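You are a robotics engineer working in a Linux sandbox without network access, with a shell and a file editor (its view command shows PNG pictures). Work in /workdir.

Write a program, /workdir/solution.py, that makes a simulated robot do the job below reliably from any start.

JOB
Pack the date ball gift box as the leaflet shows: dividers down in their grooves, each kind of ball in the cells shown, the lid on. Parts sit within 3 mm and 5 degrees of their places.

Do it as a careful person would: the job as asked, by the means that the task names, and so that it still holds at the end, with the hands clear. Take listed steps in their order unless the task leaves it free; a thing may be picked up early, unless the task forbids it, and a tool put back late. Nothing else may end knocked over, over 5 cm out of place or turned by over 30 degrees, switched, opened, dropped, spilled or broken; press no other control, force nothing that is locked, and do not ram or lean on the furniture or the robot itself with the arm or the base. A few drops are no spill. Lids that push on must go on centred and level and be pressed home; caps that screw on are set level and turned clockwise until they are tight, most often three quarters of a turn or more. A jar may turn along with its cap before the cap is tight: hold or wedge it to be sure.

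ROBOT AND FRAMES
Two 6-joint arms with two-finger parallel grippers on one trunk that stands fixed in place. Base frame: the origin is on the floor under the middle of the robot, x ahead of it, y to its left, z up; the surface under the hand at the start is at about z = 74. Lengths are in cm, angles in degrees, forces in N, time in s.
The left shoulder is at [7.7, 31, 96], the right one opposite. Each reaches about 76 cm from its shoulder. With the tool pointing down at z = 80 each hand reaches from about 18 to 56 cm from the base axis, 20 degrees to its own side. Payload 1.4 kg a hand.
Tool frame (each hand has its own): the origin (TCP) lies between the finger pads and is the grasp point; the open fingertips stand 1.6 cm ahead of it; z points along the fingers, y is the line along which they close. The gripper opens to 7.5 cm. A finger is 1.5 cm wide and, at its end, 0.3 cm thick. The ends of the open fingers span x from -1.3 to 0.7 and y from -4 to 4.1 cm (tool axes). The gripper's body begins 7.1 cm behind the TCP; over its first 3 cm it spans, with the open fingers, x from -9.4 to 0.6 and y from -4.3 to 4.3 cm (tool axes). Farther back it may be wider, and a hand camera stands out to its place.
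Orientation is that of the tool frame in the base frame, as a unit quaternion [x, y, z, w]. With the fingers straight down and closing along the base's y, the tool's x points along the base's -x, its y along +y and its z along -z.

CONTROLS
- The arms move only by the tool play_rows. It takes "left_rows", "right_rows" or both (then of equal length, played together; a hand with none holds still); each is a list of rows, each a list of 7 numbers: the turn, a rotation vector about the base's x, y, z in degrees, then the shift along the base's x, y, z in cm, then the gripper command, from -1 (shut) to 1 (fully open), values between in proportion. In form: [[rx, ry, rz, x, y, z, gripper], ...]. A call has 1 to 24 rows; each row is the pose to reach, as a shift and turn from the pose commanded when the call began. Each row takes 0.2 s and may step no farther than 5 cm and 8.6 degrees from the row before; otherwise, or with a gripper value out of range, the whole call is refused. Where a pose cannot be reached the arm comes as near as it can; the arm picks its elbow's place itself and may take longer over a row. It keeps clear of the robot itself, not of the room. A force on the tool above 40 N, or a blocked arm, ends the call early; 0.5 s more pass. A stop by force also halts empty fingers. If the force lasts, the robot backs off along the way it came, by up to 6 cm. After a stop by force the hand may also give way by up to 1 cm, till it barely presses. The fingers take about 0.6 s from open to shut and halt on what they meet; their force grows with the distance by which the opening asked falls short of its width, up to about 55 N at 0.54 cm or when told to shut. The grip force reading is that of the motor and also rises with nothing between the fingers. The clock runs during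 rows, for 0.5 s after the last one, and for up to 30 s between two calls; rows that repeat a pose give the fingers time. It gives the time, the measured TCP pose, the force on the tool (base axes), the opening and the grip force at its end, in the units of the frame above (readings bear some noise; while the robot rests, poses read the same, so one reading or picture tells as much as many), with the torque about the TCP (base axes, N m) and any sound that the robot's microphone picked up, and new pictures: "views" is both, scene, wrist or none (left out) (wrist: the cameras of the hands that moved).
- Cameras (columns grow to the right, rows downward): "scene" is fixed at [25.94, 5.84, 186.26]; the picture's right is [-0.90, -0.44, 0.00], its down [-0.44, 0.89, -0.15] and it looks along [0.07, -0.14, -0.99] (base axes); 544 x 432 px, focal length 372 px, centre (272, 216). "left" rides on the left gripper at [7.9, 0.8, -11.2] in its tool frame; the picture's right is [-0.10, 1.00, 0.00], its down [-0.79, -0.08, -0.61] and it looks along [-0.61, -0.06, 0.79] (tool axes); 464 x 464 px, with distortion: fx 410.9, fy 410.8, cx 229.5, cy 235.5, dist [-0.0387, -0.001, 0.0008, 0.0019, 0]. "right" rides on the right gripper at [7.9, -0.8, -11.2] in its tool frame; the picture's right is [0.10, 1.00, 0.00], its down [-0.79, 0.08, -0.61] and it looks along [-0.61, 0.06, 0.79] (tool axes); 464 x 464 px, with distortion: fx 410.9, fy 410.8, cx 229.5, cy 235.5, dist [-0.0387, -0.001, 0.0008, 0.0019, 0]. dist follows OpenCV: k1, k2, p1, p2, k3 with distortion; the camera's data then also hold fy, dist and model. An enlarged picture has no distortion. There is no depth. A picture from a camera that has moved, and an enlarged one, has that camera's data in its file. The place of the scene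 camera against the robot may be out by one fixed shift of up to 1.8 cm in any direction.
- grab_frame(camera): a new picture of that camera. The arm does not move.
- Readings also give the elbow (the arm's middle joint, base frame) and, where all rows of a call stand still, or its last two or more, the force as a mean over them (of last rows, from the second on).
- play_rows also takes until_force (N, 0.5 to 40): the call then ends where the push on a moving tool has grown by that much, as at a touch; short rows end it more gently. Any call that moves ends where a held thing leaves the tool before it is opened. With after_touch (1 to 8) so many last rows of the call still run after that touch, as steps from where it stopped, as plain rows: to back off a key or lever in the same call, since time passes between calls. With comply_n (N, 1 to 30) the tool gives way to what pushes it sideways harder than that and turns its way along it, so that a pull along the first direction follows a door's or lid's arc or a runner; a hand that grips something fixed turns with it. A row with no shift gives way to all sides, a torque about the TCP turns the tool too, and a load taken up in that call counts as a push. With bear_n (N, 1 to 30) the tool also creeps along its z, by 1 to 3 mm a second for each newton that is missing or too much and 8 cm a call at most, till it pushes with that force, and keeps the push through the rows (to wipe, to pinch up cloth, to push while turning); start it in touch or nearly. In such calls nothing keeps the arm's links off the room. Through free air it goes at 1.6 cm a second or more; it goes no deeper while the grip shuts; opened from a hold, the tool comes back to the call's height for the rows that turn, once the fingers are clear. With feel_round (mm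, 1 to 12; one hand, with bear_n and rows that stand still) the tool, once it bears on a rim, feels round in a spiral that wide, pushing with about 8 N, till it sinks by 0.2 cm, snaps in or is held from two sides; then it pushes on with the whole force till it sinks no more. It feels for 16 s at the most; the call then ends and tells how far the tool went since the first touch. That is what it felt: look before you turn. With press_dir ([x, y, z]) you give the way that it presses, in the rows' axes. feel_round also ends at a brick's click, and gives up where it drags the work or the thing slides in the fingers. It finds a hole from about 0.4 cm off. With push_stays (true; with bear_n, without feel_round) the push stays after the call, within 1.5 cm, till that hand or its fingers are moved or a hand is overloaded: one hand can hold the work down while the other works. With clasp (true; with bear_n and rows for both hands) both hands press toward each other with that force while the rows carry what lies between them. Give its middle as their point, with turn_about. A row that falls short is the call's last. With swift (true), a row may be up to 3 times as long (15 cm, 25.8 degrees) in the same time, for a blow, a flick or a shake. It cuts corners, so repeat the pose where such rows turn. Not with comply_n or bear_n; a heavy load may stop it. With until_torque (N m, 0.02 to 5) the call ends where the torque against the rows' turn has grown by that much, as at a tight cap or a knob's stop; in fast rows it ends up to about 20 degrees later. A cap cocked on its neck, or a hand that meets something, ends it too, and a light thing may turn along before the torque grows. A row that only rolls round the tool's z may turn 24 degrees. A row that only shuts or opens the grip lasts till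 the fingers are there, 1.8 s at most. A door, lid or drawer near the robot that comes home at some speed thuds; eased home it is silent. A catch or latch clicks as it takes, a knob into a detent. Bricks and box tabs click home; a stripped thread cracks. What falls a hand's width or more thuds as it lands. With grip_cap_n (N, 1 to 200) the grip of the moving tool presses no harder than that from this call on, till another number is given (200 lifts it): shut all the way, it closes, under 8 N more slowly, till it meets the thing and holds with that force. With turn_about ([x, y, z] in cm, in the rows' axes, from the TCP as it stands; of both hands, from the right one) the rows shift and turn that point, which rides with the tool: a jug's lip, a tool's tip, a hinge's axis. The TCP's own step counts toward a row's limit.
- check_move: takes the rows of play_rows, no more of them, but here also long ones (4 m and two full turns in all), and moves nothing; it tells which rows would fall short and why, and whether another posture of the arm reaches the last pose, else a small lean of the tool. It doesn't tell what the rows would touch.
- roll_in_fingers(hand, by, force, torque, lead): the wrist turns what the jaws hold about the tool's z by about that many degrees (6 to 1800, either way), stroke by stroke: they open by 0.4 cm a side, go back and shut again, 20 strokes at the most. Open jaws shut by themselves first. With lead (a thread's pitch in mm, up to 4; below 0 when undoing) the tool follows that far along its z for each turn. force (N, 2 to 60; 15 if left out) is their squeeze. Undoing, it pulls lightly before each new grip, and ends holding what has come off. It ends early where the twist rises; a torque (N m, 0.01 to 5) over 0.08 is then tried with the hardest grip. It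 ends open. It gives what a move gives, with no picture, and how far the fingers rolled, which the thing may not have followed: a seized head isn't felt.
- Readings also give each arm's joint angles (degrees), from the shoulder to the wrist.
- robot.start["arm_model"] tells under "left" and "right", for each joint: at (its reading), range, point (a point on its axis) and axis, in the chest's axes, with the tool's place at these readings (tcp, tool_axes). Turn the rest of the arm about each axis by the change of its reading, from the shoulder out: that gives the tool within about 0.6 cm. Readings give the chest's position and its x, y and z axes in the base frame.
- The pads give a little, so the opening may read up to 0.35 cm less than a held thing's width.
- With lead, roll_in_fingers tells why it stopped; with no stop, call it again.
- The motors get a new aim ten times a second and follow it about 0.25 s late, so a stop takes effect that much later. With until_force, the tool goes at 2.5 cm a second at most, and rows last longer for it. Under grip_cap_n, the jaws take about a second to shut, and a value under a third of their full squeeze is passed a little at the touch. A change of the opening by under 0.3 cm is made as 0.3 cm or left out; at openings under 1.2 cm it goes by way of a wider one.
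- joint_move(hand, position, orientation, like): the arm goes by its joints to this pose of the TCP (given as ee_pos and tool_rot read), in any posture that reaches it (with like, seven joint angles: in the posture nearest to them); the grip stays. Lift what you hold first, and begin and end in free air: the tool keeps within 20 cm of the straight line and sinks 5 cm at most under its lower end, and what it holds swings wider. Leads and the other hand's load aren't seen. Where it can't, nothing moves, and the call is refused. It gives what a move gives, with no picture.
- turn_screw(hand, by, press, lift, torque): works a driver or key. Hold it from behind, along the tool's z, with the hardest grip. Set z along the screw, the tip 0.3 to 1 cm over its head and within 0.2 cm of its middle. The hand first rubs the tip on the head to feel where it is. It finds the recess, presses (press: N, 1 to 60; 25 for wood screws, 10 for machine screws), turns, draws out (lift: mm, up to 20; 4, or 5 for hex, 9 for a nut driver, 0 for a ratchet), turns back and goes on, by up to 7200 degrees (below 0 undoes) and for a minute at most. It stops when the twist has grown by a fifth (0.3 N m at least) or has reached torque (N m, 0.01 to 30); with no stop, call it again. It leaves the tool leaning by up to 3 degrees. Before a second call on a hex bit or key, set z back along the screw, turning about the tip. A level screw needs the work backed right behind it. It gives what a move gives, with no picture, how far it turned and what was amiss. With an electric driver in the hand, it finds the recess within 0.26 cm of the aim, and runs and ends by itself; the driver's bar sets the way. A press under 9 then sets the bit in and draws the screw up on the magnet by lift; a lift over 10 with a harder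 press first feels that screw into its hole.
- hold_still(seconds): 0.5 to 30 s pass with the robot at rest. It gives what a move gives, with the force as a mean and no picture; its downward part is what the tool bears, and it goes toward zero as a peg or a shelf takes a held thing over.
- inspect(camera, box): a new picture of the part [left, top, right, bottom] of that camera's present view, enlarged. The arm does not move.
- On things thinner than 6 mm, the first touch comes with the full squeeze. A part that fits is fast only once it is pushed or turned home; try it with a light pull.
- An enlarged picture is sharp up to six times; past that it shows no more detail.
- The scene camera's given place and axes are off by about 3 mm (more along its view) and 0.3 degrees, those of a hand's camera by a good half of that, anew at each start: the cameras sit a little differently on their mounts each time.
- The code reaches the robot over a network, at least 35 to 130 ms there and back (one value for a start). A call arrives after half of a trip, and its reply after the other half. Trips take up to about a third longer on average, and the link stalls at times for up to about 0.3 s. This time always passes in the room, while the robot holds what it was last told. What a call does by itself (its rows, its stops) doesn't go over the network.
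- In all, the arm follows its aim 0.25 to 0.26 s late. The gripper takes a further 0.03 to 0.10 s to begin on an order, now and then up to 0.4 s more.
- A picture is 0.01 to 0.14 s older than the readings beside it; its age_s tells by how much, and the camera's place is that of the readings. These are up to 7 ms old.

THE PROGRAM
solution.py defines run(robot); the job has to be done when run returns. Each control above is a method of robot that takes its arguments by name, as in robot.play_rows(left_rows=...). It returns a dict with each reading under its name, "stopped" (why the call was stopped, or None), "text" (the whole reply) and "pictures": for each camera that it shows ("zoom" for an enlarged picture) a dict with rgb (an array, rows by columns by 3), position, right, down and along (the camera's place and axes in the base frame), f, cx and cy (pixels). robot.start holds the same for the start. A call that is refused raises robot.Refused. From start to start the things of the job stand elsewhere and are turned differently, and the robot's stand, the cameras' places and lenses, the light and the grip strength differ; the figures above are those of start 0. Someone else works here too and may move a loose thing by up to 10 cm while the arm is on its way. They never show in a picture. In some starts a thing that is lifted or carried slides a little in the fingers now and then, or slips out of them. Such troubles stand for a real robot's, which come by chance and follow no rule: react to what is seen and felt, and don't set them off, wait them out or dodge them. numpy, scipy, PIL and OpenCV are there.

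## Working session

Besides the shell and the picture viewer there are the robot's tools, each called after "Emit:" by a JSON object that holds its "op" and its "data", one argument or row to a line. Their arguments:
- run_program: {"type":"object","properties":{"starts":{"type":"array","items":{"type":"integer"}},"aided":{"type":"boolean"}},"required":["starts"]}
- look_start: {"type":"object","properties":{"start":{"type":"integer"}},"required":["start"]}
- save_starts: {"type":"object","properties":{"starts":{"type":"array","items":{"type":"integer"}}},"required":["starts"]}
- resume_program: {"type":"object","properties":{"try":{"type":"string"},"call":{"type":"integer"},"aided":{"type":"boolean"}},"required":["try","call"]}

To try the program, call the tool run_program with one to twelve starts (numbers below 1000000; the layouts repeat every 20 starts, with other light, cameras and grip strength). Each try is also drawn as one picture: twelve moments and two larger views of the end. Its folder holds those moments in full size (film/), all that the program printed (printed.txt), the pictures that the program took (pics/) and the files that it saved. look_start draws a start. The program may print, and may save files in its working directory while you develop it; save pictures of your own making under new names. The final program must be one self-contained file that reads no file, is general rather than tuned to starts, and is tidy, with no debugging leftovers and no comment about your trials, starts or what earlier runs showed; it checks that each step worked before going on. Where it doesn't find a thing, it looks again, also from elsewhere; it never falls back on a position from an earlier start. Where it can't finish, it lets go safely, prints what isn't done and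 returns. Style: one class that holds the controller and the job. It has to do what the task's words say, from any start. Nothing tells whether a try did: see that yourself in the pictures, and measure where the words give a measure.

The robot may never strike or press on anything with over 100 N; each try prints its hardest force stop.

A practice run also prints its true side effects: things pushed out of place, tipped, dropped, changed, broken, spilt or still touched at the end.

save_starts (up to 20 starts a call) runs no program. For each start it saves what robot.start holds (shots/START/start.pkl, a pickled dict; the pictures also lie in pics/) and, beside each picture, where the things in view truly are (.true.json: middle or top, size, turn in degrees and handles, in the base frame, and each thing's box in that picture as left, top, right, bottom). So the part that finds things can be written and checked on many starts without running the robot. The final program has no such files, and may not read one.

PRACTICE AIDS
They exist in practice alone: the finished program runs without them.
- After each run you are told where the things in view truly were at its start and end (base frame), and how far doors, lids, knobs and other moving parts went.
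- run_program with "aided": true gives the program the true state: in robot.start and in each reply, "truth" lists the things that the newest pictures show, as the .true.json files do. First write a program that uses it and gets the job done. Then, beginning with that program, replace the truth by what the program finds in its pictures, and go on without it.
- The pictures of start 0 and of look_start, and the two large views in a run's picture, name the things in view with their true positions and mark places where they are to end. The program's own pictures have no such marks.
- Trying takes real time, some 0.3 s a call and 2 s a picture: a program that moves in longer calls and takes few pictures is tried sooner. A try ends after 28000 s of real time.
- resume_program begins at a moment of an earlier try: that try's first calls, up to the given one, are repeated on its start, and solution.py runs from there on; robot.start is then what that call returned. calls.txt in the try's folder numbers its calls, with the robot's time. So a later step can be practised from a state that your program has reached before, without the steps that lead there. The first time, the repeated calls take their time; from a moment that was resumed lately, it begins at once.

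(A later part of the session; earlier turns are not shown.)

View /workdir/v/review064.png

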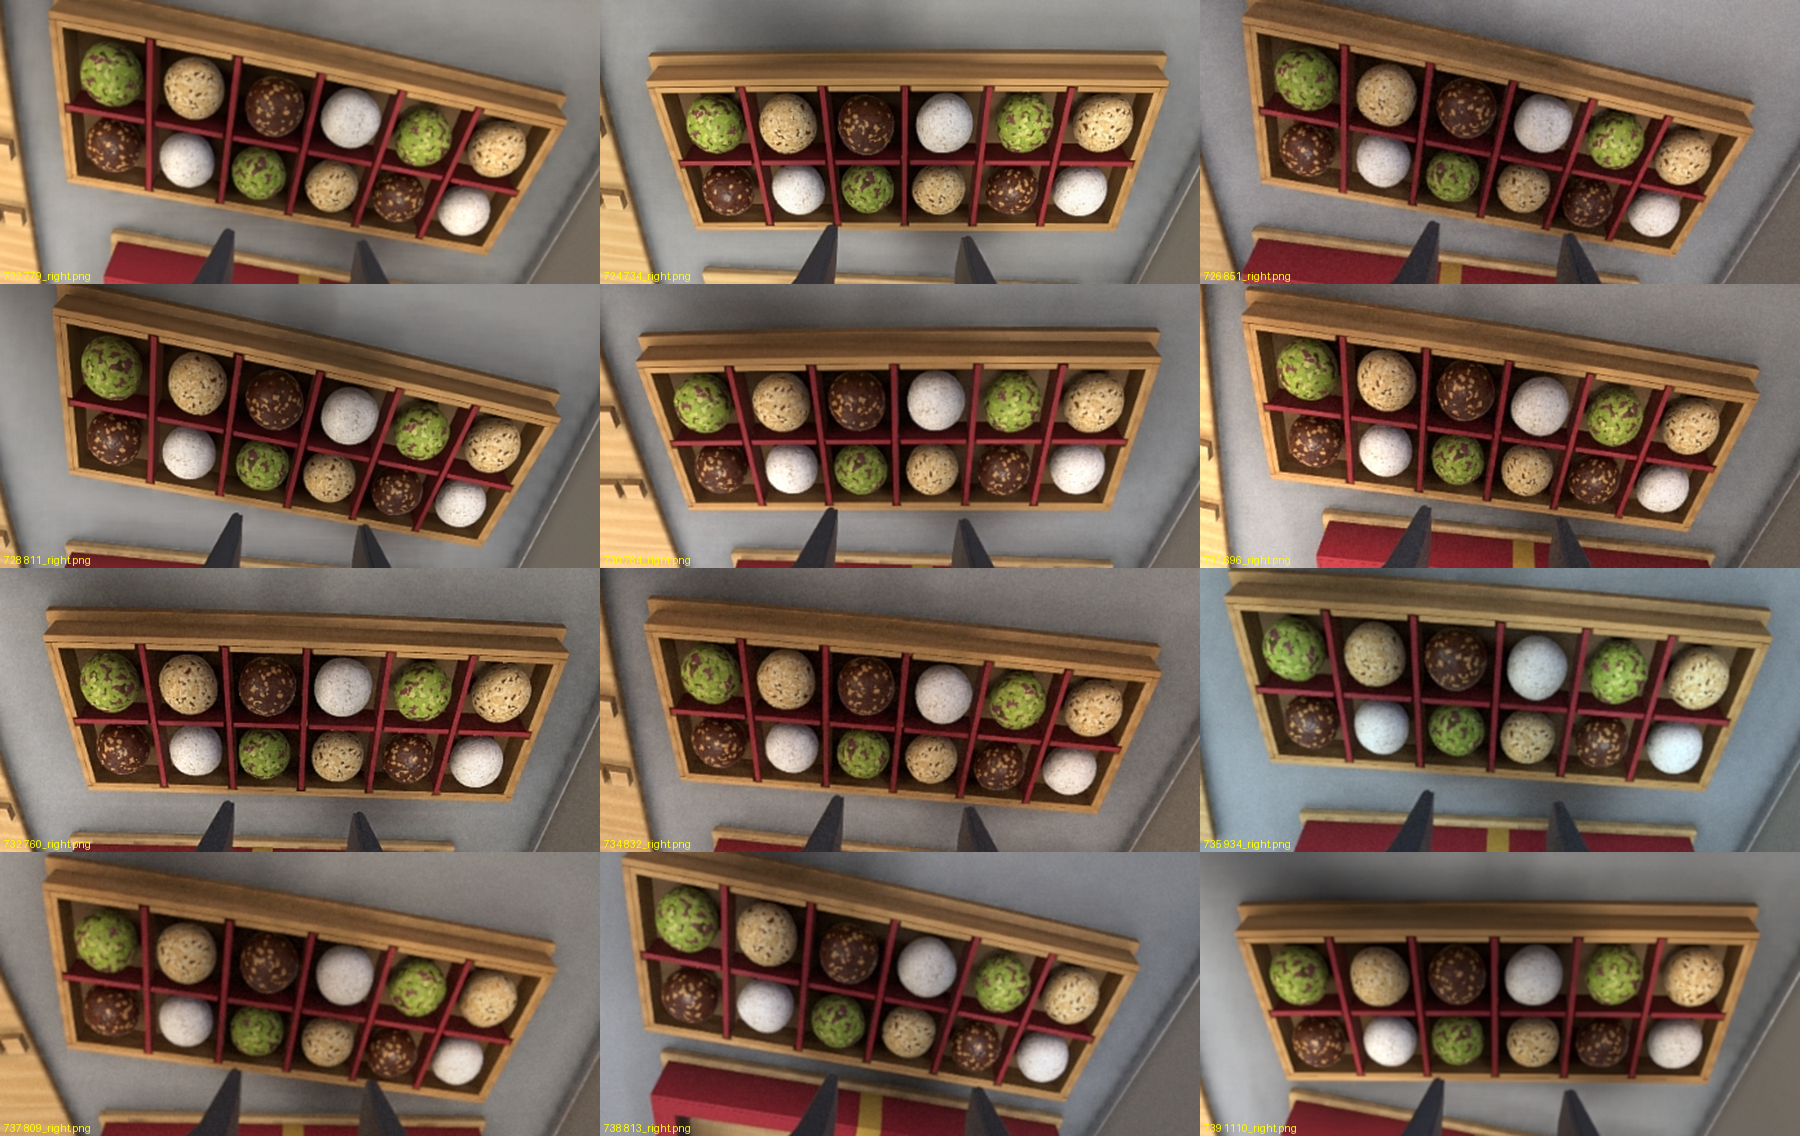

